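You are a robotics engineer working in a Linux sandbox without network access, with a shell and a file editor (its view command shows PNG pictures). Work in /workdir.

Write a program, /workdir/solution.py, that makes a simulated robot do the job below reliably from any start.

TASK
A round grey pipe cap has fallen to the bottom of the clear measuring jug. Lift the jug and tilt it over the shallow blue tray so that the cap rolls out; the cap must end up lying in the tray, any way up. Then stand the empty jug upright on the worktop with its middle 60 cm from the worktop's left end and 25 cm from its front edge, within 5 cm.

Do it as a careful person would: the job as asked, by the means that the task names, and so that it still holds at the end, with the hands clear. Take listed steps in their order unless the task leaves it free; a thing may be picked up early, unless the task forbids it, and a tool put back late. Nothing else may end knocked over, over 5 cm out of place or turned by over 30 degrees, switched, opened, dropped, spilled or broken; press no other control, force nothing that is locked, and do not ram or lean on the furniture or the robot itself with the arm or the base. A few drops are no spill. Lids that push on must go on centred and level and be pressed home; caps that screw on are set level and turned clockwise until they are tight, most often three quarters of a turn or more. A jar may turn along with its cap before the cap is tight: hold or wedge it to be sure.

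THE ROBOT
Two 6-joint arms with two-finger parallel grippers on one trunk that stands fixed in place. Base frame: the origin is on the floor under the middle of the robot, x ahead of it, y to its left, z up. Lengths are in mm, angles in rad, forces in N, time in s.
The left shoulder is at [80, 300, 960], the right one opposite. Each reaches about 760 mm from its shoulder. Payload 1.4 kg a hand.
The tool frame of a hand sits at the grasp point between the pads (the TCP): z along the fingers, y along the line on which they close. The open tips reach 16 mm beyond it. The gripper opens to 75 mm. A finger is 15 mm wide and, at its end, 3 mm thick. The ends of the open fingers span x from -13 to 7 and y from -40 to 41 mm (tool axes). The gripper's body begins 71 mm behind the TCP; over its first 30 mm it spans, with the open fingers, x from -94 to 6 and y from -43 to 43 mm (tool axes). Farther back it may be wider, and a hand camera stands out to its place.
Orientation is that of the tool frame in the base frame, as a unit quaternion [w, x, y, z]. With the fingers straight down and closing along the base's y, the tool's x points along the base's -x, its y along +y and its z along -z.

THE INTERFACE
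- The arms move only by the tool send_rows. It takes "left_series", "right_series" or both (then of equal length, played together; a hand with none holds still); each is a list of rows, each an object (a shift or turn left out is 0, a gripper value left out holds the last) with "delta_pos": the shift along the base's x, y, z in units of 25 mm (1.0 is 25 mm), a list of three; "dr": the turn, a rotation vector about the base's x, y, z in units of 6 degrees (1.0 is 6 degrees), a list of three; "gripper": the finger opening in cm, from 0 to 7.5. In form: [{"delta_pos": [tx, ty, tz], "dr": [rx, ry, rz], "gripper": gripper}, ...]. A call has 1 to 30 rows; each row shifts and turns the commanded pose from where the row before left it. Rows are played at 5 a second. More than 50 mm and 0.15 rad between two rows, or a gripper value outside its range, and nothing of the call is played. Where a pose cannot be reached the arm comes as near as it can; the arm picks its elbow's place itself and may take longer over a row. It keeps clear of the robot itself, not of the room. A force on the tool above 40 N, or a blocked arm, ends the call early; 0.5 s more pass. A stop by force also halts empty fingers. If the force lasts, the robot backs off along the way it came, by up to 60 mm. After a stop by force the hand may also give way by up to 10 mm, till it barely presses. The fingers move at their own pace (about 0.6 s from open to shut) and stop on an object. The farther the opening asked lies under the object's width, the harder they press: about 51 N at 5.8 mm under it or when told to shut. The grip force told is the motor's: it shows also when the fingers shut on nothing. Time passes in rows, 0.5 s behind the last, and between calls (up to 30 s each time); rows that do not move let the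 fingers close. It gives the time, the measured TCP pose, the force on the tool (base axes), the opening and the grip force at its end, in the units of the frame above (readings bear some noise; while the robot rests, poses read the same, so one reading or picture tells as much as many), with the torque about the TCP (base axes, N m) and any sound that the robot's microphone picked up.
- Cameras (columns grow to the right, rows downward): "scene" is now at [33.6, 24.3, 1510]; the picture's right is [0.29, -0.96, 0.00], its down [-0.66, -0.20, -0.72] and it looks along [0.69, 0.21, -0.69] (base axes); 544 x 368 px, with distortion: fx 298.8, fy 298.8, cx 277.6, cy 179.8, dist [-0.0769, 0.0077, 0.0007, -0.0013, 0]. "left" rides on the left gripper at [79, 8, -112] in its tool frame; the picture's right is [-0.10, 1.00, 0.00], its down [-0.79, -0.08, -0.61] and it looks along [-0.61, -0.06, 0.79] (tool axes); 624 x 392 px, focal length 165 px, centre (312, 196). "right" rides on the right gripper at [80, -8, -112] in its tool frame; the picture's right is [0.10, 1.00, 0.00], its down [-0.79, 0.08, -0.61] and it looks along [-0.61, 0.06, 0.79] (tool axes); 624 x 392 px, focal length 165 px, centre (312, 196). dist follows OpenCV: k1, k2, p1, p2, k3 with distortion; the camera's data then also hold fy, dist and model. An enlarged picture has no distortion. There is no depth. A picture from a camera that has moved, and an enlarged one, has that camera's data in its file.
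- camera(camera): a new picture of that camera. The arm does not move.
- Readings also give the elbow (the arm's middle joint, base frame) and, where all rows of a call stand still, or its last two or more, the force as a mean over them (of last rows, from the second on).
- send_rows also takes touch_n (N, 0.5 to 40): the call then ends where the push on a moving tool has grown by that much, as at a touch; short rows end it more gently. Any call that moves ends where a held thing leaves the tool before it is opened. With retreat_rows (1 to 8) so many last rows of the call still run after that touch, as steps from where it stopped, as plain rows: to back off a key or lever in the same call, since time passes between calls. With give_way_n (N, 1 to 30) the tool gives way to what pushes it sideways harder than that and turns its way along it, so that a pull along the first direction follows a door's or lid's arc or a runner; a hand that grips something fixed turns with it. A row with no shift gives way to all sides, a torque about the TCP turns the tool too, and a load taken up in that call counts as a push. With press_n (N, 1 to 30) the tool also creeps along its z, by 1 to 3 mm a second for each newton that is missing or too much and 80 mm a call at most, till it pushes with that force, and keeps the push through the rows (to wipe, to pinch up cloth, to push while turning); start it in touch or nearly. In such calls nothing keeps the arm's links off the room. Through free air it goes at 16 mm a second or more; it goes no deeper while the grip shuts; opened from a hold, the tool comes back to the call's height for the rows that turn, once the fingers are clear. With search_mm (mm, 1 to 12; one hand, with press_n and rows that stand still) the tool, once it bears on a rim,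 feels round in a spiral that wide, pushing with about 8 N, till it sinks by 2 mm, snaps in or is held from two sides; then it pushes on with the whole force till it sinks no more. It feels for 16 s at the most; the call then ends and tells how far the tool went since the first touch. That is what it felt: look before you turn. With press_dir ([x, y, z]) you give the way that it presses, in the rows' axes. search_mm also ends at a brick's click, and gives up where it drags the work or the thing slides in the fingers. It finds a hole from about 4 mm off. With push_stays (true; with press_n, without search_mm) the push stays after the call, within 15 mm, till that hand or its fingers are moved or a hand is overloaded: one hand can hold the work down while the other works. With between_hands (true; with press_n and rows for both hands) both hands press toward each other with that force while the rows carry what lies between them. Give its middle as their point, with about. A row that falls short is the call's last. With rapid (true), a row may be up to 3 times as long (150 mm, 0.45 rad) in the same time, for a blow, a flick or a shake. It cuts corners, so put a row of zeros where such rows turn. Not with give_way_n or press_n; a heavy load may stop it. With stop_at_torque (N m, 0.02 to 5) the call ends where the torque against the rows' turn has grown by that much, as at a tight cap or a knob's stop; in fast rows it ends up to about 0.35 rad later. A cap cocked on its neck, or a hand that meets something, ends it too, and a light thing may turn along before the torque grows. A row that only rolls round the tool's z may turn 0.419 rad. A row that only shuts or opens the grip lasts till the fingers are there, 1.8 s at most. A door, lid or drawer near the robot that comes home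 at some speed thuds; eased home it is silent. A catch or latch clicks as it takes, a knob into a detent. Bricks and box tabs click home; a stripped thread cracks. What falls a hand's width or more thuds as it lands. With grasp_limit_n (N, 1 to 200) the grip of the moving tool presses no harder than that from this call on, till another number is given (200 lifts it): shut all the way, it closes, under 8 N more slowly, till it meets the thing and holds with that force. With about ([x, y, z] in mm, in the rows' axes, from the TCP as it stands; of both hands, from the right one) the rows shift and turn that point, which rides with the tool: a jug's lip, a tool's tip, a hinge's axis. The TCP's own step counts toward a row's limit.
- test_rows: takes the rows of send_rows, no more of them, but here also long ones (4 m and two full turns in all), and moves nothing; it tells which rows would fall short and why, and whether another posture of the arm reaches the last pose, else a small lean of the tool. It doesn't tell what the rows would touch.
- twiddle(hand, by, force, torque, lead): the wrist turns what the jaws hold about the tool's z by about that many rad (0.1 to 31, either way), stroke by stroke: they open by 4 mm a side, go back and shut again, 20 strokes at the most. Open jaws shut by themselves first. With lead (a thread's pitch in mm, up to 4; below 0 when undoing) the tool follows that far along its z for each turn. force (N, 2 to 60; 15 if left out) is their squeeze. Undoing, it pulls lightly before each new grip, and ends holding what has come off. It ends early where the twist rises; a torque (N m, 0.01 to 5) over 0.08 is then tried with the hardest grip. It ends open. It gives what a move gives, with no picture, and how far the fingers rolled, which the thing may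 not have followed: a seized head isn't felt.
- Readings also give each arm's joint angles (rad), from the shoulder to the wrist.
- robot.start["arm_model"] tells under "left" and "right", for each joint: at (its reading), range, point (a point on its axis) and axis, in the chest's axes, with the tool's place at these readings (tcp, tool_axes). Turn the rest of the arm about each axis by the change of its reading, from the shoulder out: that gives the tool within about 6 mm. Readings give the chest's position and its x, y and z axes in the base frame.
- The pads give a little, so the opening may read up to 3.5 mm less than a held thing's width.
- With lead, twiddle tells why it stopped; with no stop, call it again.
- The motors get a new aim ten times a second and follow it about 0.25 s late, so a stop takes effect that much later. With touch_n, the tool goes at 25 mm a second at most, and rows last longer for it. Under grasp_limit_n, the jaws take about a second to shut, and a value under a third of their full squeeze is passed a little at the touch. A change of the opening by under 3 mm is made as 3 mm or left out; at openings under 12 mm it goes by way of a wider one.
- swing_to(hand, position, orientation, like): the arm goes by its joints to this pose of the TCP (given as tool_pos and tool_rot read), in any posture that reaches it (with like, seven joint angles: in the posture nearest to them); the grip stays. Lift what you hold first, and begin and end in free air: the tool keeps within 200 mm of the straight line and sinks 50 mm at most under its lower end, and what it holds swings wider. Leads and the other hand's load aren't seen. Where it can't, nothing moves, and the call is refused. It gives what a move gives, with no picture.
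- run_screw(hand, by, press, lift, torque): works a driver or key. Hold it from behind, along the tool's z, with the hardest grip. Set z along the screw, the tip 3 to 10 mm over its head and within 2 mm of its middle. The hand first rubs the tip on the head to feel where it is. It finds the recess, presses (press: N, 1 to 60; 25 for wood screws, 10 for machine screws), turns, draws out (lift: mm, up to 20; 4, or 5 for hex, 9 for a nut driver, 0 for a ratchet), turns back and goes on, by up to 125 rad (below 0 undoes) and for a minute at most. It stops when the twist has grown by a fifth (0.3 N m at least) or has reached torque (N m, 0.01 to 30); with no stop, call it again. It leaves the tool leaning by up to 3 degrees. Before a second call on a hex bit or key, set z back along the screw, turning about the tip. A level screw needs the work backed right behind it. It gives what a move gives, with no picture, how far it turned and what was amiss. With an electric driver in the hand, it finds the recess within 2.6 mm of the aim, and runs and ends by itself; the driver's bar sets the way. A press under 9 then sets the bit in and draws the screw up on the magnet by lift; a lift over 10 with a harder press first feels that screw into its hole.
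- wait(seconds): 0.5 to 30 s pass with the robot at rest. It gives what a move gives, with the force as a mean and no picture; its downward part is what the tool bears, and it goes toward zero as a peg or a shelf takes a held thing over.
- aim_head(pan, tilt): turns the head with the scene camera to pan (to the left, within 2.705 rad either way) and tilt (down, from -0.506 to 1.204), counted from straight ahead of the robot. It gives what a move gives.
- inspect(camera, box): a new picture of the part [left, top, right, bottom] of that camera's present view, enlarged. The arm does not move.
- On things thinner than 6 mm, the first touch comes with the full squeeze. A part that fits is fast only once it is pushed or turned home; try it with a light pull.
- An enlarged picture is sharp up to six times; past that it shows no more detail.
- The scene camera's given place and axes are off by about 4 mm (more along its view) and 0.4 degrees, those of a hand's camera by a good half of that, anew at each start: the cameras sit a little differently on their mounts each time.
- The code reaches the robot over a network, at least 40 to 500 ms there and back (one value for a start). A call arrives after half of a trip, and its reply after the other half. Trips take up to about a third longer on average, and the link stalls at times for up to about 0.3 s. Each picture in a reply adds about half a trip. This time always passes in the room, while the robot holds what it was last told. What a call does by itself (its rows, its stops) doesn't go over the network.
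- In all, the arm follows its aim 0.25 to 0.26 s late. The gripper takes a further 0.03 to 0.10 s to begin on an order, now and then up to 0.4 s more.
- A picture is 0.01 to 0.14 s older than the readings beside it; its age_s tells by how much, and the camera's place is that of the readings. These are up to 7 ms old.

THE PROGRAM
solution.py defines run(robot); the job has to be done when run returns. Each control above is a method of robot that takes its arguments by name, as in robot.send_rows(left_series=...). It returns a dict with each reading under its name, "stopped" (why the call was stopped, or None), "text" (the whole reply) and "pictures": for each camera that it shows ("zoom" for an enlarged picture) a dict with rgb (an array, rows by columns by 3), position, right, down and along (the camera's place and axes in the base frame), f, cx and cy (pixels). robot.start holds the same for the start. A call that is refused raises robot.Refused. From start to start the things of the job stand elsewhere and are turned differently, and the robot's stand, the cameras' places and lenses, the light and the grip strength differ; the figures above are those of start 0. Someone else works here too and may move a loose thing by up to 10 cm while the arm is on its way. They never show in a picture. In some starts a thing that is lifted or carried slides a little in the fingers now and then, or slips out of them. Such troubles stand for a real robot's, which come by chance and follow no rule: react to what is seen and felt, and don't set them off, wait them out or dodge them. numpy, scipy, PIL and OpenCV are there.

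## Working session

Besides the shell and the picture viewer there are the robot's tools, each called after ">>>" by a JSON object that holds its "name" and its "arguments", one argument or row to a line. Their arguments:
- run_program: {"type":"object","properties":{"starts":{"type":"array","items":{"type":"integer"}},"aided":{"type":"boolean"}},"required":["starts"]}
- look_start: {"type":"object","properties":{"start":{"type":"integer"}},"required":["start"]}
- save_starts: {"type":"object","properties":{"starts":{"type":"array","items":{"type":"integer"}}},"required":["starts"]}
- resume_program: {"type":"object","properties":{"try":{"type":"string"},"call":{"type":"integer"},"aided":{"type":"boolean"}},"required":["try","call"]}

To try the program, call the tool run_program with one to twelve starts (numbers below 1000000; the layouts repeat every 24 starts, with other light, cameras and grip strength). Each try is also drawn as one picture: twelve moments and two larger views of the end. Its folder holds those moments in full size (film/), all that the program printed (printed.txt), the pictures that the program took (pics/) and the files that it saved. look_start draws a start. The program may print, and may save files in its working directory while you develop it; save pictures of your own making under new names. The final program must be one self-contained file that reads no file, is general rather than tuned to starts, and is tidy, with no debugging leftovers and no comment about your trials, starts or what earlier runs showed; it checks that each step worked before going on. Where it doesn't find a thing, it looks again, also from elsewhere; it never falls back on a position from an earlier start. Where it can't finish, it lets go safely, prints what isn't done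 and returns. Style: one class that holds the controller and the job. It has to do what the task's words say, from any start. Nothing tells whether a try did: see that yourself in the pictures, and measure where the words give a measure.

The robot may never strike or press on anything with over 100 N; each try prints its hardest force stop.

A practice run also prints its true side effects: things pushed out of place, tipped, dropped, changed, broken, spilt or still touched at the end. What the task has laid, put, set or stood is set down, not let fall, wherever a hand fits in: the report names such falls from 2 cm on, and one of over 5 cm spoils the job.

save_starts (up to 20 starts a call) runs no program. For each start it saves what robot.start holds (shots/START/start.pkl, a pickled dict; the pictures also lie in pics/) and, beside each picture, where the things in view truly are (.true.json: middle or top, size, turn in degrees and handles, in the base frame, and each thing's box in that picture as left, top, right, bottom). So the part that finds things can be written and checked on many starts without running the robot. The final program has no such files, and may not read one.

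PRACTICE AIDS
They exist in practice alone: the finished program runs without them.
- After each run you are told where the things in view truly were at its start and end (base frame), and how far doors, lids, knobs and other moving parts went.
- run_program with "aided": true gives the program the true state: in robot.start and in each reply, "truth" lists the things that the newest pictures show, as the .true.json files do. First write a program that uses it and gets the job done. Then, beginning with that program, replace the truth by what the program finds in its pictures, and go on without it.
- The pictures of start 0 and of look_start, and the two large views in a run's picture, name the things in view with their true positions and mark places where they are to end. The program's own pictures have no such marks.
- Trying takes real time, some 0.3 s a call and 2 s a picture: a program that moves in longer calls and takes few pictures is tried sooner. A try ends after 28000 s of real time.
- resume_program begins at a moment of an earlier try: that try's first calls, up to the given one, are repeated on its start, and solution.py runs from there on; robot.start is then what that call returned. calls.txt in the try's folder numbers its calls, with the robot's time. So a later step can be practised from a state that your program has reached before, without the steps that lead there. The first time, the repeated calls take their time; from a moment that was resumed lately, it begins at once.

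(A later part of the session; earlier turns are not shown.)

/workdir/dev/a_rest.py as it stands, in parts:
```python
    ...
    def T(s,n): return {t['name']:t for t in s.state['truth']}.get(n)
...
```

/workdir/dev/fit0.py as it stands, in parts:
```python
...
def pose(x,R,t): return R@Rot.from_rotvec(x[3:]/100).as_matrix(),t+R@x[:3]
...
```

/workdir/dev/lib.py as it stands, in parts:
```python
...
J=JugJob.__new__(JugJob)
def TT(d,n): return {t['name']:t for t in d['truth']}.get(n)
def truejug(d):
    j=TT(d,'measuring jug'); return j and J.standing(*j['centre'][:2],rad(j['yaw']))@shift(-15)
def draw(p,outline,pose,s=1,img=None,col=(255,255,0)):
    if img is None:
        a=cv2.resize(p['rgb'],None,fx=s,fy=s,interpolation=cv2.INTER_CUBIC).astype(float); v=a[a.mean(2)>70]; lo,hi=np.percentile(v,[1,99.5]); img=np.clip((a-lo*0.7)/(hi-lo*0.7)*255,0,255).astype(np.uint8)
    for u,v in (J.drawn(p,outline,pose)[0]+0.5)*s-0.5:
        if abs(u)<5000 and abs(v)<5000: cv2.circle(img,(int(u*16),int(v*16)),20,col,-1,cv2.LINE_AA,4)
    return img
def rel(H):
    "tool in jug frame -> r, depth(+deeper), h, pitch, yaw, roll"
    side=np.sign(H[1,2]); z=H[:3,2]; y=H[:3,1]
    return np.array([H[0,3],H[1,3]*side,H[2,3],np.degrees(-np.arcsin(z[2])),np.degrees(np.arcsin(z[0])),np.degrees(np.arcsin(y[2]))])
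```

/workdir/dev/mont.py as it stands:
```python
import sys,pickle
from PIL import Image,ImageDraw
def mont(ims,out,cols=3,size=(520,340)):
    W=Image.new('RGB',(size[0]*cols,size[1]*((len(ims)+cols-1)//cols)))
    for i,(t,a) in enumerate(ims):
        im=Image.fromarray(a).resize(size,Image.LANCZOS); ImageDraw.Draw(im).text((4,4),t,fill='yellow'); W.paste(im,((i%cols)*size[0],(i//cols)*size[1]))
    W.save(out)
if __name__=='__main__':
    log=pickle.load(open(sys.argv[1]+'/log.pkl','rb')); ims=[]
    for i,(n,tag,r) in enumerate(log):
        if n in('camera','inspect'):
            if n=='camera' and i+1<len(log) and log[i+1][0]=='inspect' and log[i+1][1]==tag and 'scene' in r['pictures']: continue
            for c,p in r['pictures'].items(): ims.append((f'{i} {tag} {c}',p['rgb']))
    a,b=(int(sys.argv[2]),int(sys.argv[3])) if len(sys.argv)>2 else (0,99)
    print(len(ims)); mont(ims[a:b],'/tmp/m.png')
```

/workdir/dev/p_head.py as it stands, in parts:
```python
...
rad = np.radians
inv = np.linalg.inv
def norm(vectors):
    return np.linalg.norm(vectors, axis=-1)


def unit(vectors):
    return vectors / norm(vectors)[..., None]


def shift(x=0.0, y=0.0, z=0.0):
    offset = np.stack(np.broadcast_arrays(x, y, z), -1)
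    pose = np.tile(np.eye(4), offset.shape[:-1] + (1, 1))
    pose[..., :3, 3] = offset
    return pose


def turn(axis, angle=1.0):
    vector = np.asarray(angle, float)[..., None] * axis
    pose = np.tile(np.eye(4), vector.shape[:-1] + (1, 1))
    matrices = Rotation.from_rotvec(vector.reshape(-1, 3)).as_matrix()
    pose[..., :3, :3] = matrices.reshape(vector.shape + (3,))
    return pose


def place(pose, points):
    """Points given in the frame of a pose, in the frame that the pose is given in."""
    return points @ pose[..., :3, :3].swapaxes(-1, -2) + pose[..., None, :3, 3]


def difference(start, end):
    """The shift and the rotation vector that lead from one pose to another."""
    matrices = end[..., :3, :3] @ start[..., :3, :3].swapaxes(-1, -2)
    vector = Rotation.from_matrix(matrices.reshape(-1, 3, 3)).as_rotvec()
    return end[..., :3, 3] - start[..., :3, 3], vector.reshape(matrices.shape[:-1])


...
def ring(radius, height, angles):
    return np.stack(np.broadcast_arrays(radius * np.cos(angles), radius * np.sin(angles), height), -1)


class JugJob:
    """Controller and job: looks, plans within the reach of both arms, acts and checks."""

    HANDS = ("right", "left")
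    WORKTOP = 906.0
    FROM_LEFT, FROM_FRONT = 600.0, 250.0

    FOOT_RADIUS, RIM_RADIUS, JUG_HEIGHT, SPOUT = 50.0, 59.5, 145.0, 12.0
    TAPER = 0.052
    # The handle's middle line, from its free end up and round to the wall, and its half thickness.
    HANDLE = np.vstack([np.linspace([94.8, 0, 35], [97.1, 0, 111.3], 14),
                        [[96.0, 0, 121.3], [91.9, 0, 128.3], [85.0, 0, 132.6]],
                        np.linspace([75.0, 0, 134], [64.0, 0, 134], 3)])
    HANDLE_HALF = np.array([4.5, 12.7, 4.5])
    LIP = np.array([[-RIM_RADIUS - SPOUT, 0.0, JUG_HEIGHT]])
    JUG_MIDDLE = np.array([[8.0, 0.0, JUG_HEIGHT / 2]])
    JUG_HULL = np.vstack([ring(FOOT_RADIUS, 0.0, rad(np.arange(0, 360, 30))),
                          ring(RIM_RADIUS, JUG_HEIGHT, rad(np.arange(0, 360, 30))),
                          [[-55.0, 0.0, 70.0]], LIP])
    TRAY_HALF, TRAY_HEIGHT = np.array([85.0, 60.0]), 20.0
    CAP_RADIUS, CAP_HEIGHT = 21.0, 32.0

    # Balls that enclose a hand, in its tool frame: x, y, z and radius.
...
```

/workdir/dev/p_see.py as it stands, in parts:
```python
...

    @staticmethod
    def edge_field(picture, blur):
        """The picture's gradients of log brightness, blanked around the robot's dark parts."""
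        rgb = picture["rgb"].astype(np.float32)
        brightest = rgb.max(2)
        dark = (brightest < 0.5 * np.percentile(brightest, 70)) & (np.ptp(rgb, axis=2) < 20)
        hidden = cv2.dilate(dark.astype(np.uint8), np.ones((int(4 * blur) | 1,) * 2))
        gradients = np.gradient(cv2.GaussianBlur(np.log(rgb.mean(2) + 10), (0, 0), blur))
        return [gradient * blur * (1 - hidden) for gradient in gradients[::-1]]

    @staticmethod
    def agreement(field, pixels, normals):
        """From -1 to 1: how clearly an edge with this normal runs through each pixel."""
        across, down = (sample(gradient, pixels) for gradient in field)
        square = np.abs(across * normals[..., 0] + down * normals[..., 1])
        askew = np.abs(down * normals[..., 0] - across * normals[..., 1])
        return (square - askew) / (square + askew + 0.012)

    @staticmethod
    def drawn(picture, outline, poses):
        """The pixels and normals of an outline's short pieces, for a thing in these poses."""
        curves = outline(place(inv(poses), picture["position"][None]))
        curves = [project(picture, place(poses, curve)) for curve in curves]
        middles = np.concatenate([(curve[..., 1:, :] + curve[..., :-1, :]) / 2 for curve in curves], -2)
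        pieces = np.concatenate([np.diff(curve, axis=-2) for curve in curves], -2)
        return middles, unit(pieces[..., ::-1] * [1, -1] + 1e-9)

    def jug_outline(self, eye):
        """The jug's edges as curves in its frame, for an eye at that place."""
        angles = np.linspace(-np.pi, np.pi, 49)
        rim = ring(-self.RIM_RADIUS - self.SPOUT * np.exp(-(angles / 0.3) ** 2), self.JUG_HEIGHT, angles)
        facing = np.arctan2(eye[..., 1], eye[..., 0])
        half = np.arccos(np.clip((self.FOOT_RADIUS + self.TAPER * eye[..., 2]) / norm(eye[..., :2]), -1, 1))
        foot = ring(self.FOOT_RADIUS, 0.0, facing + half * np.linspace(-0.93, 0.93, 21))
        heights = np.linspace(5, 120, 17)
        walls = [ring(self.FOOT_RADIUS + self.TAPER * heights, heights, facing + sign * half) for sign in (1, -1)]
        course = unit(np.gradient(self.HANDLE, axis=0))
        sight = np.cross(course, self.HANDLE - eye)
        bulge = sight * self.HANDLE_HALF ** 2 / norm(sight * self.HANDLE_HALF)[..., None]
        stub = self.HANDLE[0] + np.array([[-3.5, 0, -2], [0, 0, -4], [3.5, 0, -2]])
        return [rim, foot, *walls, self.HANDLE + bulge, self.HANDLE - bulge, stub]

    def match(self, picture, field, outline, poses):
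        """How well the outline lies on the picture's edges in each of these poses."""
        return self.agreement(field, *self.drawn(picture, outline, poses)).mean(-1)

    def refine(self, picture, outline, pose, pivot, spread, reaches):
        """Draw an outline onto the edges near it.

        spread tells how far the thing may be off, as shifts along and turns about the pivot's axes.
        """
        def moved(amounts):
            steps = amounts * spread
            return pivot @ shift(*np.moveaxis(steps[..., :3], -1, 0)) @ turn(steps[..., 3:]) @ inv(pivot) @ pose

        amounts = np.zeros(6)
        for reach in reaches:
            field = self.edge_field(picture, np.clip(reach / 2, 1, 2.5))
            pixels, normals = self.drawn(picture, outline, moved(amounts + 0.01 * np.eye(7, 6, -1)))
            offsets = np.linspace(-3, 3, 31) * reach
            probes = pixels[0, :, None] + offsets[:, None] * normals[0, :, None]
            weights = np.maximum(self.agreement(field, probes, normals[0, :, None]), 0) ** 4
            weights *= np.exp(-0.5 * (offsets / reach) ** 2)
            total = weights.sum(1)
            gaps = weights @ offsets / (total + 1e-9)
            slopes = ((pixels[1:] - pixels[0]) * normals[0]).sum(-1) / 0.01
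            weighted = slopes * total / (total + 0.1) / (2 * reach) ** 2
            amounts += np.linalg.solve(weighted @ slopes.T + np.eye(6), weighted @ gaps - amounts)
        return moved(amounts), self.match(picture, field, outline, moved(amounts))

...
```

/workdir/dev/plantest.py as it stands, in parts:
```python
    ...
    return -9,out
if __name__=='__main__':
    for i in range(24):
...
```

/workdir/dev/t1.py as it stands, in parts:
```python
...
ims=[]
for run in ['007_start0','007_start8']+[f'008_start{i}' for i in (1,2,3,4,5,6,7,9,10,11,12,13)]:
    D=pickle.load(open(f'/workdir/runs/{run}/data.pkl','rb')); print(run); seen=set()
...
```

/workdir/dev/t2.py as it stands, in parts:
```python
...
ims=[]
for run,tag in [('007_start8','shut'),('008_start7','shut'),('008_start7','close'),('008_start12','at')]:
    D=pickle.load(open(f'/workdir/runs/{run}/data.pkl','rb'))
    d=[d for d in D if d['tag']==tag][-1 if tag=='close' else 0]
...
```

View /tmp/m.png

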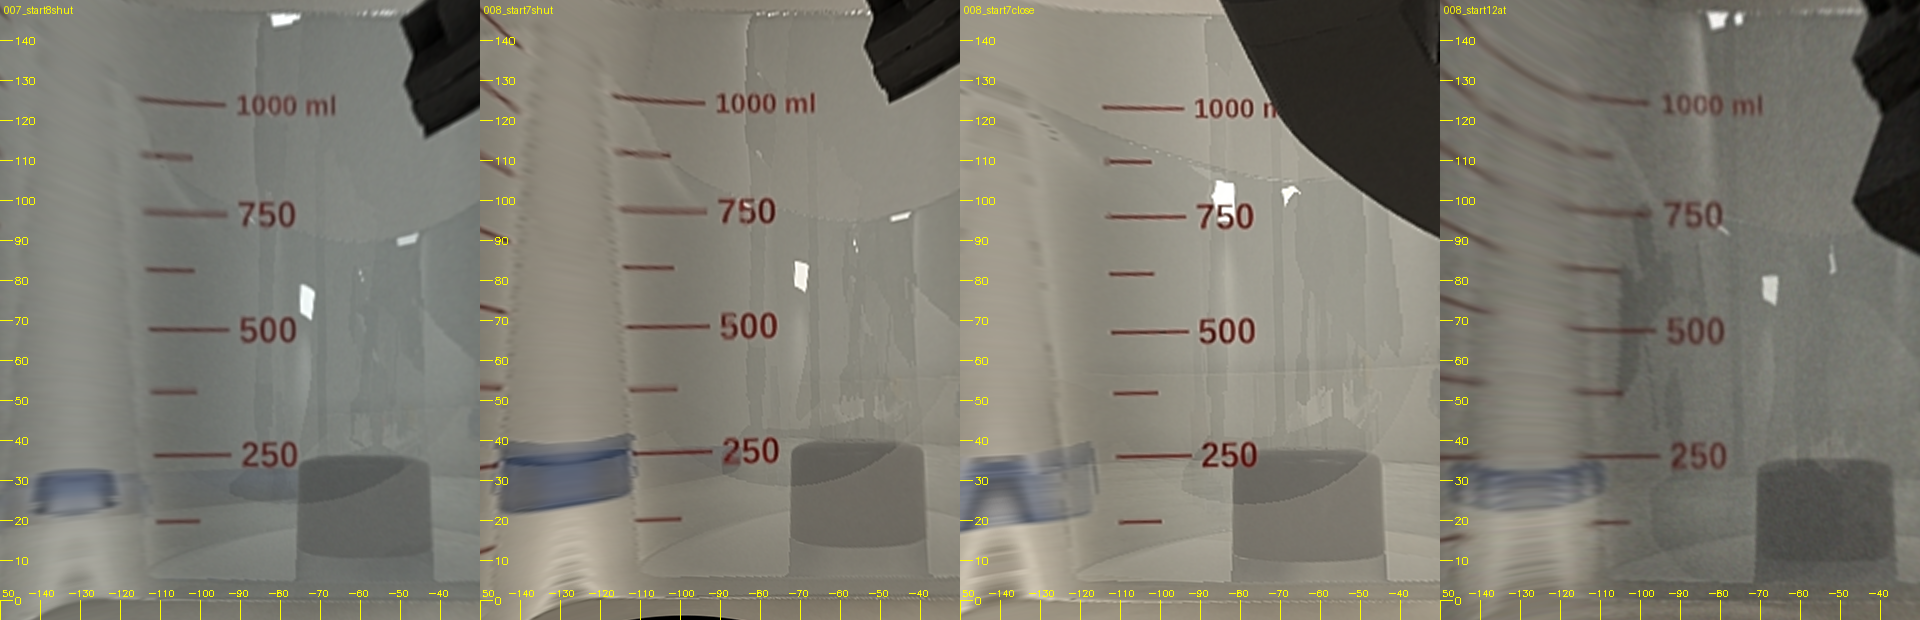

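```bash
cd /workdir/dev && cat > cal.py <<'E'
from lib import *
S=dict(rb=50,tp=5.2,rt=59.5,sp=12,fr=48,fz=4,mr=0.5,hx0=94.8,hx1=97.8,hz=134,bend=22.7,a=4.5,b=12.7,sz=31,fa=0.0,**{f't{i}':v for i,v in enumerate([19.7,36,52,67.3,82,96.3,110,123.5])})
def make(S):
    A=np.array([S['hx0'],0,S['sz']+5]);C=np.array([S['hx1'],0,S['hz']]);D=np.array([64,0,S['hz']])
    b0=C+unit(A-C)*S['bend']; b1=C-X*S['bend']; s=np.linspace(0,1,7)[1:-1,None]
    H=np.r_[np.linspace(A,b0,12),(1-s)**2*b0+2*s*(1-s)*C+s*s*b1,np.linspace(b1,D,5)]; HH=np.array([S['a'],S['b'],S['a']]); tp=S['tp']/100
    def outline(eye):
        angles = np.linspace(-np.pi, np.pi, 49)
        rim = ring(-S['rt'] - S['sp'] * np.exp(-(angles / 0.3) ** 2), 145, angles)
        facing = np.arctan2(eye[..., 1], eye[..., 0])
        half = np.arccos(np.clip((S['rb'] + tp * eye[..., 2]) / norm(eye[..., :2]), -1, 1))
        arc=facing + half * np.linspace(-0.9, 0.9, 15)
        heights = np.linspace(5, 120, 17)
        walls = [ring(S['rb'] + tp * heights, heights, facing + sign * half) for sign in (1, -1)]
        course = unit(np.gradient(H, axis=0)); sight = np.cross(course, H - eye)
        bulge = sight * HH ** 2 / norm(sight * HH)[..., None]
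        stub = H[0] + ring(4.5,0,np.linspace(0.5,np.pi-0.5,4))[:,[0,2,1]]*[1,1,-5/4.5]
        ticks=[ring(S['rb']+S['mr']+tp*S[f't{i}'],S[f't{i}'],rad(np.array([-110,-105,-100,-95])[:2+2*(i%2)])) for i in range(8)]
        return [rim, ring(S['rb']+S['fa'],0.,arc), ring(S['fr'],S['fz'],arc), *walls, H + bulge, H - bulge, stub,*ticks]
    return outline
def lin(p,outs,pose,field,reach):
    piv=pose@shift(40,0,70); st=0.01*np.eye(7,6,-1)*[1,1,1,.01,.01,.01]
    poses=piv@shift(*st[:,:3].T)@turn(st[:,3:])@inv(piv)@pose
    px,n=J.drawn(p,outs[0],poses); offs=np.linspace(-3,3,31)*reach
    w=np.maximum(J.agreement(field,px[0,:,None]+offs[:,None]*n[0,:,None],n[0,:,None]),0)**4*np.exp(-0.5*(offs/reach)**2)
    tot=w.sum(1); gap=w@offs/(tot+1e-9); W=tot/(tot+0.1)/(1+(gap/reach)**2)
    Jp=((px[1:]-px[0])*n[0]).sum(-1)/0.01
    Js=np.array([((J.drawn(p,o,pose)[0]-px[0])*n[0]).sum(-1)/0.01 for o in outs[1:]])
    return piv,Jp,Js,W,gap
if __name__=='__main__':
    items=[]
    for run in ['007_start0','007_start8']+[f'008_start{i}' for i in (1,2,3,4,5,6,7,9,10,11,12,13)]:
        D=pickle.load(open(f'/workdir/runs/{run}/data.pkl','rb')); seen=set()
        for d in D:
            key=(d['tag'],d['pic']['f']>170)
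            if d['tag'] not in('close','near','at','shut','jug') or key in seen: continue
            seen.add(key); p=d['pic']; J0=truejug(d); T=d['tools'].get(d['cam'],J0@shift(z=70))
            Jf,sc=J.fit(p,make(S),J0,shift(*T[:3,3]),np.array([15,15,15,.08,.08,.08])*(0.4 if d['cam']=='scene' else 1),count=1500)
            items.append(dict(run=run,tag=d['tag'],p=p,pose=Jf,T=T,J0=J0,field=J.edge_field(p,1.0)))
    keys=list(S)
    for it,reach in enumerate([3,3,3,2,2,2,2,2,1.5,1.5,1.5,1.5,1.5,1.5,1.2,1.2,1.2,1.2,1.2,1.2]):
        outs=[make(S)]+[make({**S,k:S[k]+0.01}) for k in keys]; A=np.eye(len(keys))*1.0; b=np.zeros(len(keys)); L=[]
        for q in items:
            piv,Jp,Js,W,gap=lin(q['p'],outs,q['pose'],q['field'],reach)
            Hp=np.linalg.inv((Jp*W)@Jp.T+0.02*np.eye(6)); Hps=(Jp*W)@Js.T; gp=(Jp*W)@gap
            A+=(Js*W)@Js.T-Hps.T@Hp@Hps; b+=(Js*W)@gap-Hps.T@Hp@gp; L.append((piv,Hp,Hps,gp))
        ds=np.linalg.solve(A,b)*(it>1); S={k:S[k]+v for k,v in zip(keys,ds)}
        for q,(piv,Hp,Hps,gp) in zip(items,L):
            x=Hp@(gp-Hps@ds); q['pose']=piv@shift(*x[:3])@turn(x[3:]/100)@inv(piv)@q['pose']
        if it%3==1: print({k:round(float(v),1) for k,v in S.items()})
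    for q in items:
        if q['tag']=='jug': print(q['run'],'scene',*[v for v in (difference(q['J0'],q['pose'])[0],np.degrees(difference(q['J0'],q['pose'])[1]))])
        else: a,r=rel(inv(q['pose'])@q['T']),rel(inv(q['J0'])@q['T']); print('   ',q['tag'],a,a-r)
    for q in items: del q['field']
    pickle.dump((S,items),open('cal.pkl','wb'))
E
time python cal.py
```

```text
{'rb': 50.0, 'tp': 5.2, 'rt': 59.5, 'sp': 12.0, 'fr': 48.0, 'fz': 4.0, 'mr': 0.5, 'hx0': 94.8, 'hx1': 97.8, 'hz': 134.0, 'bend': 22.7, 'a': 4.5, 'b': 12.7, 'sz': 31.0, 'fa': 0.0, 't0': 19.7, 't1': 36.0, 't2': 52.0, 't3': 67.3, 't4': 82.0, 't5': 96.3, 't6': 110.0, 't7': 123.5}
{'rb': 48.3, 'tp': 6.6, 'rt': 59.4, 'sp': 11.9, 'fr': 50.0, 'fz': 4.7, 'mr': 1.3, 'hx0': 94.4, 'hx1': 97.6, 'hz': 133.0, 'bend': 20.8, 'a': 4.5, 'b': 12.1, 'sz': 29.9, 'fa': 0.7, 't0': 19.4, 't1': 35.8, 't2': 51.4, 't3': 66.5, 't4': 81.0, 't5': 95.1, 't6': 108.9, 't7': 121.7}
{'rb': 48.0, 'tp': 6.8, 'rt': 59.3, 'sp': 11.9, 'fr': 50.9, 'fz': 5.0, 'mr': 1.4, 'hx0': 94.3, 'hx1': 97.6, 'hz': 132.8, 'bend': 20.3, 'a': 4.5, 'b': 12.0, 'sz': 29.2, 'fa': 0.8, 't0': 19.3, 't1': 35.8, 't2': 51.2, 't3': 66.3, 't4': 81.0, 't5': 94.9, 't6': 108.7, 't7': 121.5}
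{'rb': 48.0, 'tp': 6.9, 'rt': 59.3, 'sp': 11.8, 'fr': 51.0, 'fz': 5.1, 'mr': 1.3, 'hx0': 94.2, 'hx1': 97.5, 'hz': 132.7, 'bend': 19.9, 'a': 4.6, 'b': 12.1, 'sz': 29.0, 'fa': 0.8, 't0': 19.2, 't1': 35.9, 't2': 51.2, 't3': 66.4, 't4': 81.2, 't5': 95.1, 't6': 108.9, 't7': 121.5}
{'rb': 47.9, 'tp': 6.9, 'rt': 59.2, 'sp': 11.8, 'fr': 51.2, 'fz': 5.2, 'mr': 1.3, 'hx0': 94.2, 'hx1': 97.5, 'hz': 132.6, 'bend': 19.8, 'a': 4.6, 'b': 12.2, 'sz': 28.9, 'fa': 0.9, 't0': 19.0, 't1': 36.0, 't2': 51.0, 't3': 66.4, 't4': 81.4, 't5': 95.2, 't6': 109.0, 't7': 121.5}
{'rb': 47.9, 'tp': 6.9, 'rt': 59.2, 'sp': 11.8, 'fr': 51.3, 'fz': 5.3, 'mr': 1.3, 'hx0': 94.3, 'hx1': 97.5, 'hz': 132.5, 'bend': 19.6, 'a': 4.6, 'b': 12.3, 'sz': 29.0, 'fa': 0.9, 't0': 18.8, 't1': 36.2, 't2': 50.7, 't3': 66.4, 't4': 81.6, 't5': 95.5, 't6': 109.3, 't7': 121.5}
{'rb': 47.9, 'tp': 7.0, 'rt': 59.3, 'sp': 11.8, 'fr': 51.4, 'fz': 5.3, 'mr': 1.3, 'hx0': 94.3, 'hx1': 97.5, 'hz': 132.5, 'bend': 19.5, 'a': 4.6, 'b': 12.3, 'sz': 28.9, 'fa': 1.0, 't0': 18.7, 't1': 36.4, 't2': 50.4, 't3': 66.4, 't4': 81.7, 't5': 95.6, 't6': 109.5, 't7': 121.4}
007_start0 scene [1.1 6.  3.1] [-0.  -0.2  0.8]
    close [ 96.6 -69.3  65.   23.9   1.6   1.3] [ 1.6 -2.7 -6.6 -0.   1.7  1.4]
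    close [ 99.7 -60.6  68.7  23.7  -0.9   0.6] [ 4.7  6.  -2.9 -0.2 -0.8  0.7]
    near [ 98.8 -25.1  68.8  24.1  -1.1   0.7] [ 3.3  6.1 -2.5  0.2 -1.   0.6]
    at [100.6  -4.1  65.1  23.8   1.3   0.6] [ 1.6  7.3 -3.7 -0.3 -1.4  1. ]
    shut [96.1 -2.2 66.2 23.9 -0.3  1.7] [ 2.1  8.6 -4.5 -0.1 -2.6  1.5]
007_start8 scene [-1.4  3.7 -1.5] [0.3 0.2 1.1]
    close [ 97.8 -58.6  64.3  24.1  -3.2   1.1] [ 0.2  7.  -6.3  0.5 -3.5  1.4]
    close [ 96.9 -59.8  64.2  24.6  -2.3   1.3] [-0.7  5.8 -6.4  0.9 -2.6  1.6]
    near [ 92.  -29.4  61.9  24.7  -1.6   1.6] [-3.2  3.6 -6.9  0.5 -1.4  1.6]
    at [95.6 -6.4 62.4 24.8  1.   1.9] [-4.   2.7 -7.   0.8 -0.8  1.6]
    shut [92.1 -1.1 62.1 25.  -1.2  2. ] [-3.7  8.  -7.4  0.8 -3.8  1.7]
008_start1 scene [-8.6  1.4  6.9] [0.2 0.2 0.9]
    close [104.9 -66.4  69.7  21.5  -2.9   0.8] [ 8.1  1.4 -1.1 -2.2 -2.7  0.7]
    close [106.3 -64.5  70.5  22.   -3.7   0.6] [ 9.5  3.3 -0.3 -1.6 -3.4  0.5]
    near [101.1 -30.   66.6  22.6  -2.3   0.8] [ 4.9  1.7 -0.6 -1.6 -2.4  0.7]
    at [101.7  -7.   70.3  22.2   0.8   0.9] [ 5.3 -5.1 -0.5 -1.4  0.9  0.9]
    shut [96.8 -2.6 69.5 22.5 -1.7  1.5] [ 4.9 -1.1 -1.2 -1.5 -1.3  1.1]
008_start2 scene [-2.1  0.   8.2] [-0.5 -0.2  0.3]
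    close [ 99.7 -65.6  70.8  22.7  -1.8  -2.1] [ 4.2  0.1 -0.3 -1.3 -1.9 -2.2]
    close [ 99.6 -66.   71.4  23.   -1.2  -2.4] [ 4.1 -0.3  0.3 -0.9 -1.3 -2.5]
    near [ 98.6 -33.3  71.2  22.9  -0.6  -2.6] [ 3.1 -1.7  0.4 -1.  -0.4 -2.6]
    at [ 99.7 -17.2  71.1  22.5   3.6  -2.4] [ 0.7 -2.2  0.3 -1.1 -0.2 -2.5]
    shut [ 96.3 -17.1  70.5  21.7   0.7  -0.2] [ 0.5 -2.3 -3.3 -1.4 -1.  -1. ]
008_start3 scene [-3.9  0.1  2.6] [-0.1  0.   0.5]
    close [ 91.9 -55.8  55.8  25.5  -3.2   2.1] [ -4.5  11.7 -14.7   1.5  -3.2   2. ]
    close [ 90.9 -57.   55.5  25.6  -2.3   2.4] [ -5.5  10.5 -15.    1.6  -2.3   2.3]
    near [ 87.7 -25.8  54.   25.2   0.3   2.5] [ -8.    6.1 -15.8   1.2   0.3   2.5]
    at [ 96.6 -16.9  53.8  26.    5.4   2.2] [ -4.4  14.3 -16.    2.   -3.9   2.4]
    shut [ 93.5 -17.2  53.2  25.8   1.5   2.1] [ -4.8  13.5 -16.    1.9  -3.9   2.2]
008_start4 scene [-3.4  3.1 -0.3] [ 0.8 -0.5  0.9]
    close [100.2 -59.7  64.9  26.6  -0.7  -6.1] [ 5.2  8.3 -7.5  2.4 -0.6 -6.3]
    close [100.6 -59.   63.6  25.8  -0.9  -5.9] [ 5.6  9.  -8.8  1.6 -0.7 -6.1]
    near [ 99.  -25.3  60.7  25.2  -0.2  -6.3] [ 3.5  7.7 -8.8  1.3 -0.4 -6.1]
    at [107.  -21.   57.8  26.5   6.   -6.3] [ 4.2  8.8 -8.5  1.7 -0.7 -6.1]
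    shut [ 94.6 -13.   61.1  25.6   5.4  -3.6] [  4.9  10.  -10.9   1.6  -1.6  -4.1]
008_start5 scene [-2.1  7.9 -1.1] [ 0.8 -0.5  0.6]
    close [102.6 -61.9  45.5  28.6  -0.5   1.8] [  5.2   3.9 -23.6   4.3  -0.6   1.9]
    close [103.2 -61.2  47.6  29.   -0.1   1.1] [  5.8   4.6 -21.5   4.6  -0.2   1.2]
    near [102.  -23.6  46.9  27.7  -2.    2.3] [  4.6   8.  -23.5   3.9  -2.    2.3]
    at [102.5  -4.8  49.2  27.7   1.8   1.8] [  4.2  10.  -21.6   4.1  -2.9   1.6]
    shut [ 93.9 -12.8  50.7  28.3   5.3   1.6] [  4.   -0.4 -21.    4.8   2.    1.2]
008_start6 scene [-0.1  0.4 -2.5] [ 0.3 -0.1  1. ]
    close [104.1 -66.5  72.2  22.4  -4.8  -1.7] [ 8.9  0.8  1.4 -1.7 -4.2 -2. ]
    close [102.2 -69.4  72.7  23.   -3.   -2. ] [ 7.  -2.1  1.9 -1.1 -2.3 -2.4]
    near [101.7 -36.   71.8  22.9  -2.1  -2.3] [ 5.1 -3.1  2.3 -1.3 -1.9 -2.2]
    at [101.2  -4.6  72.8  22.3  -1.1  -2.6] [ 3.  -3.5  2.2 -1.4 -1.4 -2.3]
    shut [95.5 -3.8 72.7 22.1 -2.5  1.4] [ 3.4 -2.1 -3.1 -1.1 -3.1  0.2]
008_start7 scene [-5.1  0.2 -1.2] [ 0.3 -0.   1.2]
    close [100.2 -60.7  71.9  23.3  -4.   -0.3] [ 6.1  7.7  2.1 -1.1 -3.5 -0.5]
    close [ 99.3 -62.   71.8  23.4  -3.   -0.4] [ 5.2  6.4  2.  -1.  -2.4 -0.6]
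    near [ 99.3 -25.9  72.   22.6  -1.4  -0.6] [ 2.9  5.   2.5 -1.  -1.6 -0.5]
    at [99.3 -0.5 72.6 23.2 -0.4 -0.7] [ 2.1  7.   3.  -1.1 -2.1 -0.8]
    shut [95.1  0.6 73.3 23.3 -0.8  0.9] [ 2.3  5.8  0.3 -0.5 -2.4  0.3]
008_start9 scene [-0.1  2.8  6.1] [-0.  -0.5  0.7]
    close [ 97.8 -65.8  70.8  23.9  -1.   -3.4] [ 3.3  1.2 -1.  -0.2 -1.3 -3.4]
    close [ 98.  -64.9  70.3  23.2  -0.8  -3.6] [ 3.5  2.1 -1.5 -0.9 -1.2 -3.6]
    near [ 97.5 -29.6  70.5  23.5  -1.4  -3.5] [ 1.6  1.3 -0.2 -0.1 -1.2 -4. ]
    at [ 99.4 -15.4  70.   23.1   3.4  -3.3] [ 0.2  0.6 -1.1 -0.8 -0.1 -3.3]
    shut [ 95.1 -14.7  69.   22.8   1.1  -0.5] [-0.4  0.8 -4.7 -0.4 -1.5 -1.7]
008_start10 scene [-5.1  1.4  0.6] [ 0.2 -0.1  0.8]
    close [ 94.  -70.4  52.4  28.1   1.8  -2.1] [ -1.1  -1.2 -17.2   3.7   1.7  -2.1]
    close [ 96.9 -61.8  53.8  27.   -0.6  -2.2] [  1.8   7.4 -15.8   2.7  -0.8  -2.2]
    near [ 94.1 -32.9  54.   26.8   3.2  -1.7] [ -2.3  -1.3 -15.4   2.9   3.5  -1.9]
    at [100.5 -25.1  55.1  27.    7.8  -2.1] [ -0.    6.9 -15.4   3.2  -0.6  -1.9]
    shut [ 92.5 -16.8  53.9  28.2   2.2   0.2] [  2.    6.8 -15.2   3.6  -0.9  -0.6]
008_start11 scene [-4.2  8.2 -2.9] [-0.2  0.2  0.9]
    close [ 99.2 -63.2  70.2  21.5  -5.6  -1.6] [ 4.5  5.3 -1.  -2.  -5.1 -1.9]
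    close [ 98.2 -64.5  70.4  21.7  -4.5  -1.8] [ 3.5  4.  -0.8 -1.8 -4.  -2. ]
    near [ 98.7 -30.4  68.1  21.9  -4.   -1.7] [ 1.8  3.2 -2.3 -2.1 -4.  -1.5]
    at [98.8  0.8 65.8 22.7 -3.4 -1.3] [ 0.7  2.2 -2.6 -1.3 -3.6 -1.6]
    shut [93.9  2.6 64.8 22.5 -4.7  1.6] [ 0.7  4.3 -6.3 -1.  -5.1  0.2]
008_start12 scene [1.9 7.3 0.9] [ 0.7 -0.9  1.4]
    close [ 96.3 -64.9  61.5  25.7  -1.7   1.3] [-0.5  4.8 -8.4  1.  -2.1  1.4]
    close [ 96.6 -64.8  61.9  25.4  -1.5   1.1] [-0.2  4.9 -8.   0.8 -1.8  1.1]
    near [ 93.9 -26.3  61.5  24.1  -2.8   1.6] [-1.7  5.6 -8.5  0.4 -2.5  1.6]
    at [94.9 -0.1 60.4 25.2 -0.9  1.2] [-3.   5.4 -8.1  1.1 -1.8  1.4]
    shut [91.2  0.1 59.3 25.5 -1.9  1.4] [-2.5  6.  -8.5  1.2 -2.6  1.6]
008_start13 scene [ 0.7  0.9 -3.6] [ 0.3 -0.2  1. ]
    close [ 93.2 -70.4  77.   21.7  -1.4   1.4] [-2.8 -4.7  6.3 -1.9 -1.4  1.4]
    close [ 94.7 -67.7  77.   21.8  -2.2   1.2] [-1.3 -2.   6.3 -1.7 -2.2  1.2]
    near [ 94.4 -35.   75.6  22.8  -3.6   1.6] [-1.1 -1.2  6.3 -1.5 -3.4  1.5]
    at [93.6 -3.  77.2 21.5 -2.4  1.5] [-3.1 -2.1  6.4 -2.4 -2.3  1.6]
    shut [93.9 -0.9 77.3 21.3 -2.9  2.1] [-2.7 -0.8  5.5 -2.4 -3.   2.1]
real	3m6.824s
user	3m5.792s
sys	0m1.083s
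```

```bash
cd /workdir/dev && python - <<'E'
p='p_head.py'; s=open(p).read()
a=s.index("    FOOT_RADIUS, RIM_RADIUS"); b=s.index("    LIP = np.array")
s=s[:a]+'''    FOOT_RADIUS, RIM_RADIUS, JUG_HEIGHT, SPOUT, TAPER = 49.3, 59.4, 145.0, 12.0, 0.069
    MARKS = np.array([19.5, 35.8, 51.3, 66.4, 81.0, 95.0, 108.7, 121.7])
    # The handle's middle line, from its free end up and round to the wall, and its half thickness.
    HANDLE = np.vstack([np.linspace([94.4, 0, 34.5], [96.9, 0, 113.0], 12),
                        [[96.6, 0, 119.1], [95.1, 0, 124.1], [92.4, 0, 128.0], [88.5, 0, 130.8], [83.6, 0, 132.4]],
                        np.linspace([77.5, 0, 133.0], [64.0, 0, 133.0], 5)])
    HANDLE_HALF = np.array([4.5, 12.3, 4.5])
'''+s[b:]
open(p,'w').write(s)
p='p_see.py'; s=open(p).read()
a=s.index("    def jug_outline"); b=s.index("    def match")
s=s[:a]+'''    def jug_outline(self, eye):
        """The jug's edges as curves in its frame, for an eye at that place."""
        angles = np.linspace(-np.pi, np.pi, 49)
        curves = [ring(-self.RIM_RADIUS - self.SPOUT * np.exp(-(angles / 0.3) ** 2), self.JUG_HEIGHT, angles)]
        facing = np.arctan2(eye[..., 1], eye[..., 0])
        half = np.arccos(np.clip((self.FOOT_RADIUS + self.TAPER * eye[..., 2]) / norm(eye[..., :2]), -1, 1))
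        for radius, height in ((self.FOOT_RADIUS, 0.0), (self.FOOT_RADIUS + 0.7, 4.7)):
            curves.append(ring(radius, height, facing + half * np.linspace(-0.9, 0.9, 15)))
        heights = np.linspace(5, 120, 17)
        for sign in (1, -1):
            curves.append(ring(self.FOOT_RADIUS - 1.3 + self.TAPER * heights, heights, facing + sign * half))
        for number, height in enumerate(self.MARKS):
            angles = rad([-110, -105, -100, -95][:2 + 2 * (number % 2)])
            curves.append(ring(self.FOOT_RADIUS + self.TAPER * height, height, angles))
        sight = np.cross(unit(np.gradient(self.HANDLE, axis=0)), self.HANDLE - eye)
        bulge = sight * self.HANDLE_HALF ** 2 / norm(sight * self.HANDLE_HALF)[..., None]
        tip = self.HANDLE[0] + np.array([[4, 0, -2.4], [1.6, 0, -4.7], [-1.6, 0, -4.7], [-4, 0, -2.4]])
        return curves + [self.HANDLE + bulge, self.HANDLE - bulge, tip]

'''+s[b:]
a=s.index("    def refine"); 
s=s[:a]+'''    @staticmethod
    def nudged(poses, pivot, amounts):
        """Poses shifted along and turned about the base's axes, which pass through the pivot."""
        return shift(*(pivot + amounts[..., :3]).T) @ turn(amounts[..., 3:]) @ shift(*-pivot) @ poses

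    def refine(self, picture, fields, outline, guess, pivot, spread, amounts):
        """Draw an outline onto the edges near it; amounts are in units of spread from the guess."""
        for reach in (6, 5, 4, 3, 3, 2, 2, 2, 1.5, 1.5, 1.5, 1.5):
            field = fields[reach < 3]
            trials = self.nudged(guess, pivot, (amounts + 0.01 * np.eye(7, 6, -1)) * spread)
            pixels, normals = self.drawn(picture, outline, trials)
            offsets = np.linspace(-3, 3, 25) * reach
            probes = pixels[0, :, None] + offsets[:, None] * normals[0, :, None]
            weights = np.maximum(self.agreement(field, probes, normals[0, :, None]), 0) ** 4
            weights *= np.exp(-0.5 * (offsets / reach) ** 2)
            total = weights.sum(1)
            gaps = weights @ offsets / (total + 1e-9)
            slopes = ((pixels[1:] - pixels[0]) * normals[0]).sum(-1) / 0.01
            weighted = slopes * total / (total + 0.1) / (reach ** 2 + gaps ** 2)
            amounts = amounts + np.linalg.solve(weighted @ slopes.T + np.eye(6), 1.3 * weighted @ gaps - amounts)
        pose = self.nudged(guess, pivot, amounts * spread)
        return pose, self.match(picture, field, outline, pose)

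    def fit(self, picture, outline, guess, pivot, spread, count=1500):
        """The best pose of a thing near the guess, and how well it matches.

        spread tells how far off the guess may be: three shifts, and three turns about the pivot.
        """
        fields = [self.edge_field(picture, blur) for blur in (2.2, 1.0)]
        trials = 3 * qmc.Halton(6, seed=0).random(count) - 1.5
        scores = self.match(picture, fields[0], outline, self.nudged(guess, pivot, trials * spread))
        starts = [np.zeros(6), *trials[np.argsort(-scores)[:5]]]
        return max((self.refine(picture, fields, outline, guess, pivot, spread, start) for start in starts),
                   key=lambda found: found[1])

'''
open(p,'w').write(s)
E
cat > t3.py <<'E'
from lib import *
ims=[]
def corrected(T,dr): return shift(*(T[:3,3]+dr[:3]))@turn(dr[3:])@shift(*-T[:3,3])
for run in ['007_start0','007_start8']+[f'008_start{i}' for i in (1,2,5,6,7,9,10,11,12,13)]:
    D=pickle.load(open(f'/workdir/runs/{run}/data.pkl','rb')); print(run); dr=None; H=None
    for d in D[:30]:
        if d['cam']=='scene' or d['tag'] not in('near','shut','lifted','t88','out','hover','down'): continue
        p=d['pic']; T=d['tools'][d['cam']]; t=time.time(); j=TT(d,'measuring jug')
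        if d['tag']=='near':
            J0=truejug(d); Jf,sc=J.fit(p,J.jug_outline,J0,T[:3,3],np.array([12,12,14,.06,.06,.06]))
            v=np.cross(Jf[:3,2],Z); dr=np.r_[0,0,0,v]; dr[2]=906-(corrected(T,dr)@Jf)[2,3]; H=inv(corrected(T,dr)@Jf)@corrected(T,dr)@T
            print('   drift',dr[2].round(1),np.degrees(v),'%.2f'%sc,'xy err',(corrected(T,dr)@Jf)[:2,3]-J0[:2,3]); H=H.copy(); H[1,3]=-8; continue
        Jf,sc=J.fit(p,J.jug_outline,T@inv(H),T[:3,3],np.array([8,8,8,.06,.06,.06])); H=inv(Jf)@T
        Jw=corrected(T,dr)@Jf
        print('   %-6s'%d['tag'],'%.2f'%sc,rel(H),'pred-true',place(Jw,np.array([[15,0,72.5]]))[0]-j['centre'],'tilt %.0f %.0f'%(np.degrees(np.arccos(Jw[2,2])),j['tilt']),'%.1fs'%(time.time()-t))
        if d['tag'] in('t88',) and len(ims)<12: ims.append((run+d['tag'],draw(p,J.jug_outline,Jf,2)[20:744,400:1248]))
mont(ims,'/tmp/m.png',4,(424,362))
E
python t3.py; grep -l MOVED ../runs/*/log.txt
```

```text
007_start0
   drift -3.3 [ 0.8 -0.2  0. ] 0.36 xy err [-4.6  3.1]
   shut   0.30 [96.2 -2.6 66.  23.8 -0.   1.7] pred-true [-5.6  1.8 -0.1] tilt 1 0 0.2s
   lifted 0.29 [96.1 -2.6 65.9 23.6 -0.4  2.2] pred-true [-5.6  1.   2.2] tilt 2 2 0.2s
   t88    0.31 [96.6 -3.9 73.4 24.7  0.2  1.6] pred-true [ 0.7 -4.9  6.4] tilt 90 88 0.2s
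   out    0.27 [96.6 -5.1 73.4 23.9  1.4  2.3] pred-true [ 2.9 -7.9  8.2] tilt 110 107 0.2s
   hover  0.30 [96.6 -5.7 72.4 23.8  1.   2.3] pred-true [-6.4  1.1  1.3] tilt 1 1 0.2s
   down   0.29 [96.2 -6.  72.1 23.6  1.   2.6] pred-true [-5.8  0.9 -0.7] tilt 2 0 0.2s
007_start8
   drift -6.6 [ 1.5  0.8 -0. ] 0.34 xy err [-2.  -3.5]
   shut   0.31 [92.3 -2.  62.2 25.2 -0.9  1.9] pred-true [-2.9 -3.8  0. ] tilt 0 0 0.2s
   lifted 0.29 [92.1 -2.  60.8 24.8 -0.5  2.2] pred-true [-3.  -4.   2.9] tilt 1 0 0.2s
   t88    0.33 [92.7 -2.4 62.3 25.1 -0.6  2.3] pred-true [-2.9  1.5  4.8] tilt 88 88 0.2s
   out    0.32 [91.6 -6.2 61.1 25.   1.   2.3] pred-true [-3.7  0.   4.6] tilt 105 104 0.2s
   hover  0.33 [92.2 -4.8 67.4 26.4  0.3  2.3] pred-true [-2.1 -4.2  2.2] tilt 1 1 0.2s
   down   0.34 [92.1 -4.1 67.4 26.3  0.4  2.2] pred-true [-2.4 -3.9 -0.5] tilt 2 3 0.2s
   drift 0.5 [-0.5 -1.2  0. ] 0.38 xy err [ 6.6 -3.8]
   shut   0.28 [ 95.1 -10.8  69.4  21.9  -1.    0.8] pred-true [ 5.2 -3.5 -0.4] tilt 1 0 0.2s
   lifted 0.28 [ 95.  -13.7  68.9  22.1   0.2   1.5] pred-true [ 5.8 -3.9  2.4] tilt 1 1 0.2s
008_start1
   drift -1.3 [ 0.9 -1.4  0. ] 0.36 xy err [3.2 3.7]
   shut   0.31 [97.  -4.8 69.1 22.7 -0.8  1.8] pred-true [ 3.2  5.2 -0.8] tilt 0 0 0.2s
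   lifted 0.29 [97.3 -4.7 67.8 22.5 -0.9  2.3] pred-true [3.  4.8 1.5] tilt 1 0 0.2s
   t88    0.31 [96.5 -3.5 69.5 22.8 -1.1  2. ] pred-true [ 3.8  4.  -3.5] tilt 90 89 0.2s
   out    0.32 [96.5 -4.6 69.2 22.8 -0.9  2.1] pred-true [ 4.5  3.1 -5.4] tilt 106 106 0.2s
   hover  0.31 [97.2 -2.9 69.9 22.7 -1.6  1.6] pred-true [3.3 5.4 0.4] tilt 0 0 0.2s
   down   0.33 [96.9 -2.6 70.1 22.3 -1.5  1.5] pred-true [ 2.8  5.3 -0.9] tilt 0 0 0.2s
   drift -5.2 [-2.9  1.4  0. ] 0.34 xy err [-3.4  0.7]
   shut   0.28 [92.4 -2.6 65.1 24.2 -0.1  1.3] pred-true [-6.   1.  -0.5] tilt 2 2 0.2s
   lifted 0.31 [92.5 -3.7 64.7 24.1  0.   1.9] pred-true [-5.7  2.3  2.4] tilt 3 3 0.2s
008_start2
   drift 0.4 [-2.7 -0.7  0. ] 0.34 xy err [4.9 2.3]
   shut   0.29 [ 96.6 -15.1  70.4  21.9  -0.4  -0.2] pred-true [ 4.1  0.2 -0.2] tilt 2 1 0.2s
   lifted 0.28 [ 96.6 -17.7  70.6  21.8  -0.9   1.8] pred-true [5.  0.6 1.2] tilt 5 5 0.2s
   t88    0.29 [ 98.6 -19.2  72.9  22.8   0.1   1.8] pred-true [ 1.6 -1.5  0.1] tilt 91 91 0.2s
   out    0.31 [ 97.1 -20.   71.2  22.5   0.7   2.5] pred-true [ 2.2 -5.6 -0.2] tilt 111 110 0.2s
   hover  0.25 [ 95.2 -28.6  72.1  21.7   0.2   3.5] pred-true [1.1 0.4 3.4] tilt 6 5 0.2s
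   down   0.24 [ 92.9 -29.8  75.6  21.2   3.2   1.2] pred-true [ 0.3 -1.7 -1.2] tilt 4 4 0.2s
008_start5
   drift -24.4 [ 2.4  3.4 -0. ] 0.28 xy err [-5.7  4.4]
   shut   0.23 [95.3 -5.  45.4 27.8 -0.3  3.4] pred-true [-4.7  5.1  0.6] tilt 1 0 0.2s
   lifted 0.27 [94.4 -4.5 49.4 27.8  0.6  2.3] pred-true [-5.8  4.6  1.3] tilt 1 0 0.2s
   t88    0.27 [96.4 -5.2 51.8 28.2  1.9  1.7] pred-true [-16.5  11.    0.3] tilt 86 86 0.2s
   out    0.32 [96.  -9.4 51.5 28.2  4.6  1.6] pred-true [-19.3  10.6  -1.3] tilt 106 104 0.2s
   hover  0.28 [ 93.4 -11.5  49.6  27.9   4.7   2. ] pred-true [-5.6  2.3 -4.1] tilt 3 3 0.2s
   down   0.28 [ 93.5 -12.2  50.1  28.3   5.1   1.8] pred-true [-5.7  2.5 -4.9] tilt 3 3 0.2s
008_start6
   drift 2.2 [-2.2 -1.3  0. ] 0.38 xy err [8.5 3.1]
   shut   0.29 [95.7 -4.3 72.2 22.2 -2.4  1.5] pred-true [ 7.   3.3 -0.2] tilt 3 2 0.2s
   lifted 0.29 [95.6 -5.6 72.  22.2 -2.3  2.4] pred-true [7.4 3.5 1.7] tilt 3 3 0.2s
   t88    0.31 [95.7 -4.7 72.5 22.3 -2.3  2.4] pred-true [ 7.9  1.1 -2.4] tilt 92 91 0.2s
   out    0.32 [95.  -6.5 73.2 22.2 -1.4  2.3] pred-true [ 8.9  0.5 -3. ] tilt 108 108 0.2s
   hover  0.31 [93.5 -5.8 71.7 21.7 -1.4  2.4] pred-true [ 4.4 -3.7  4.9] tilt 2 2 0.2s
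   down   0.31 [93.9 -7.3 73.6 22.5 -0.6  1.8] pred-true [ 5.2 -3.2  2.8] tilt 2 2 0.2s
008_start7
   drift 2.6 [-0.6 -1.   0. ] 0.36 xy err [-1.3  2.1]
   shut   0.30 [95.4 -0.  73.2 23.4 -0.6  0.9] pred-true [-2.   2.3 -0.2] tilt 1 1 0.2s
   lifted 0.28 [95.3  0.6 72.9 23.3 -1.4  1.5] pred-true [-2.2  2.   1.5] tilt 2 2 0.2s
   t88    0.29 [95.4  1.2 73.6 23.5 -1.8  2. ] pred-true [ 1.1 -5.1  2.3] tilt 91 90 0.2s
   out    0.31 [95.8  1.4 74.3 23.4 -1.8  1.7] pred-true [ 2.9 -6.3  2. ] tilt 111 110 0.2s
   hover  0.35 [95.5  2.1 72.7 22.8 -2.3  1.9] pred-true [-0.6  2.9  4.6] tilt 1 2 0.2s
   down   0.33 [95.5  1.8 73.  23.1 -2.2  1.8] pred-true [0.2 4.  4.4] tilt 1 1 0.2s
008_start9
   drift -0.5 [-3.8 -0.1  0. ] 0.36 xy err [4.  0.1]
   shut   0.26 [ 95.5 -13.9  69.2  23.    0.5  -0.5] pred-true [ 2.6 -0.5 -0.4] tilt 2 1 0.2s
   lifted 0.27 [ 95.3 -17.5  69.3  22.2  -0.7   2. ] pred-true [2.5 1.1 1.8] tilt 5 5 0.2s
   t88    0.26 [ 93.9 -20.1  68.1  22.8  -0.2   2.5] pred-true [-0.4 -2.   0.8] tilt 92 92 0.2s
   out    0.26 [ 93.7 -20.4  68.4  23.    0.1   2.7] pred-true [-2.3 -3.9 -0.2] tilt 107 107 0.2s
   hover  0.27 [ 94.7 -22.5  69.   21.9   0.5   2.4] pred-true [ 1.5 -2.3  2.1] tilt 4 4 0.2s
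   down   0.25 [ 95.1 -22.5  69.7  21.9   0.9   1.4] pred-true [0.2 0.  0.3] tilt 5 5 0.2s
008_start10
   drift -15.5 [-2.1  2.6  0. ] 0.29 xy err [-3.6 -0.6]
   drift -16.3 [-1.4  3.3  0. ] 0.29 xy err [-4.7  0.7]
008_start11
   drift -2.0 [-1.6 -1.7  0. ] 0.34 xy err [ 5.7 -1. ]
   shut   0.27 [93.9  1.2 65.4 22.7 -3.8  1.1] pred-true [3.5 0.8 0.4] tilt 2 1 0.2s
   lifted 0.29 [93.9  0.6 64.3 22.4 -4.   2.2] pred-true [4.3 1.5 2. ] tilt 2 2 0.2s
   t88    0.33 [94.  -0.7 72.3 23.  -3.3  2.4] pred-true [0.7 1.3 0.9] tilt 91 91 0.2s
   out    0.33 [94.2 -0.1 72.8 23.1 -3.5  2.3] pred-true [-0.4  0.6  0.7] tilt 107 108 0.2s
   hover  0.36 [93.   3.3 73.4 24.7 -3.2  2.4] pred-true [ 2.   1.2 10.1] tilt 3 3 0.2s
   down   0.38 [93.6  2.2 73.3 24.8 -2.6  1.9] pred-true [2.  1.  8.4] tilt 6 3 0.2s
008_start12
   drift -8.6 [ 1.5  0.4 -0. ] 0.34 xy err [-2.1 -2.5]
   shut   0.29 [91.2 -0.7 59.2 25.3 -1.3  1.4] pred-true [-3.2 -2.5 -0.6] tilt 1 0 0.2s
   lifted 0.25 [91.1 -0.8 59.7 25.6 -1.2  1.2] pred-true [-3.8 -2.2  1.3] tilt 1 2 0.2s
   t88    0.27 [93.   1.5 62.9 25.6 -1.9  0.7] pred-true [-7.4  2.7  6.7] tilt 88 88 0.2s
   out    0.25 [92.   2.6 61.5 25.1 -1.7  1.4] pred-true [-4.1 -2.5  8.9] tilt 109 107 0.2s
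   hover  0.31 [91.5 -1.5 59.5 25.2 -1.1  1.8] pred-true [-3.1 -2.5  0.8] tilt 1 0 0.2s
   down   0.30 [91.5 -1.4 59.8 25.2 -0.9  1.5] pred-true [-3.1 -3.3 -0.3] tilt 0 1 0.2s
008_start13
   drift 6.5 [ 1.4 -1.4  0. ] 0.37 xy err [ 6.2 -3. ]
   shut   0.25 [94.4 -1.7 77.2 21.6 -2.8  2.3] pred-true [ 4.5 -2.4 -0.5] tilt 1 0 0.2s
   lifted 0.30 [94.4 -0.6 77.6 21.6 -4.   2.5] pred-true [ 4.2 -0.9  0.9] tilt 2 1 0.2s
   t88    0.27 [93.5 -3.  78.1 22.3 -2.3  2. ] pred-true [7.2 1.7 7.3] tilt 90 90 0.2s
   out    0.30 [93.  -4.3 78.  22.  -1.6  2.3] pred-true [10.9 -0.6  8.1] tilt 108 107 0.2s
   hover  0.26 [94.8 -7.  72.8 21.1 -2.5  3.8] pred-true [ 8.5 -0.6  4.4] tilt 2 1 0.2s
   down   0.28 [94.1 -4.5 77.8 21.9 -1.3  2.4] pred-true [ 4.4 -1.  -0. ] tilt 1 1 0.2s
../runs/008_start2/log.txt
```

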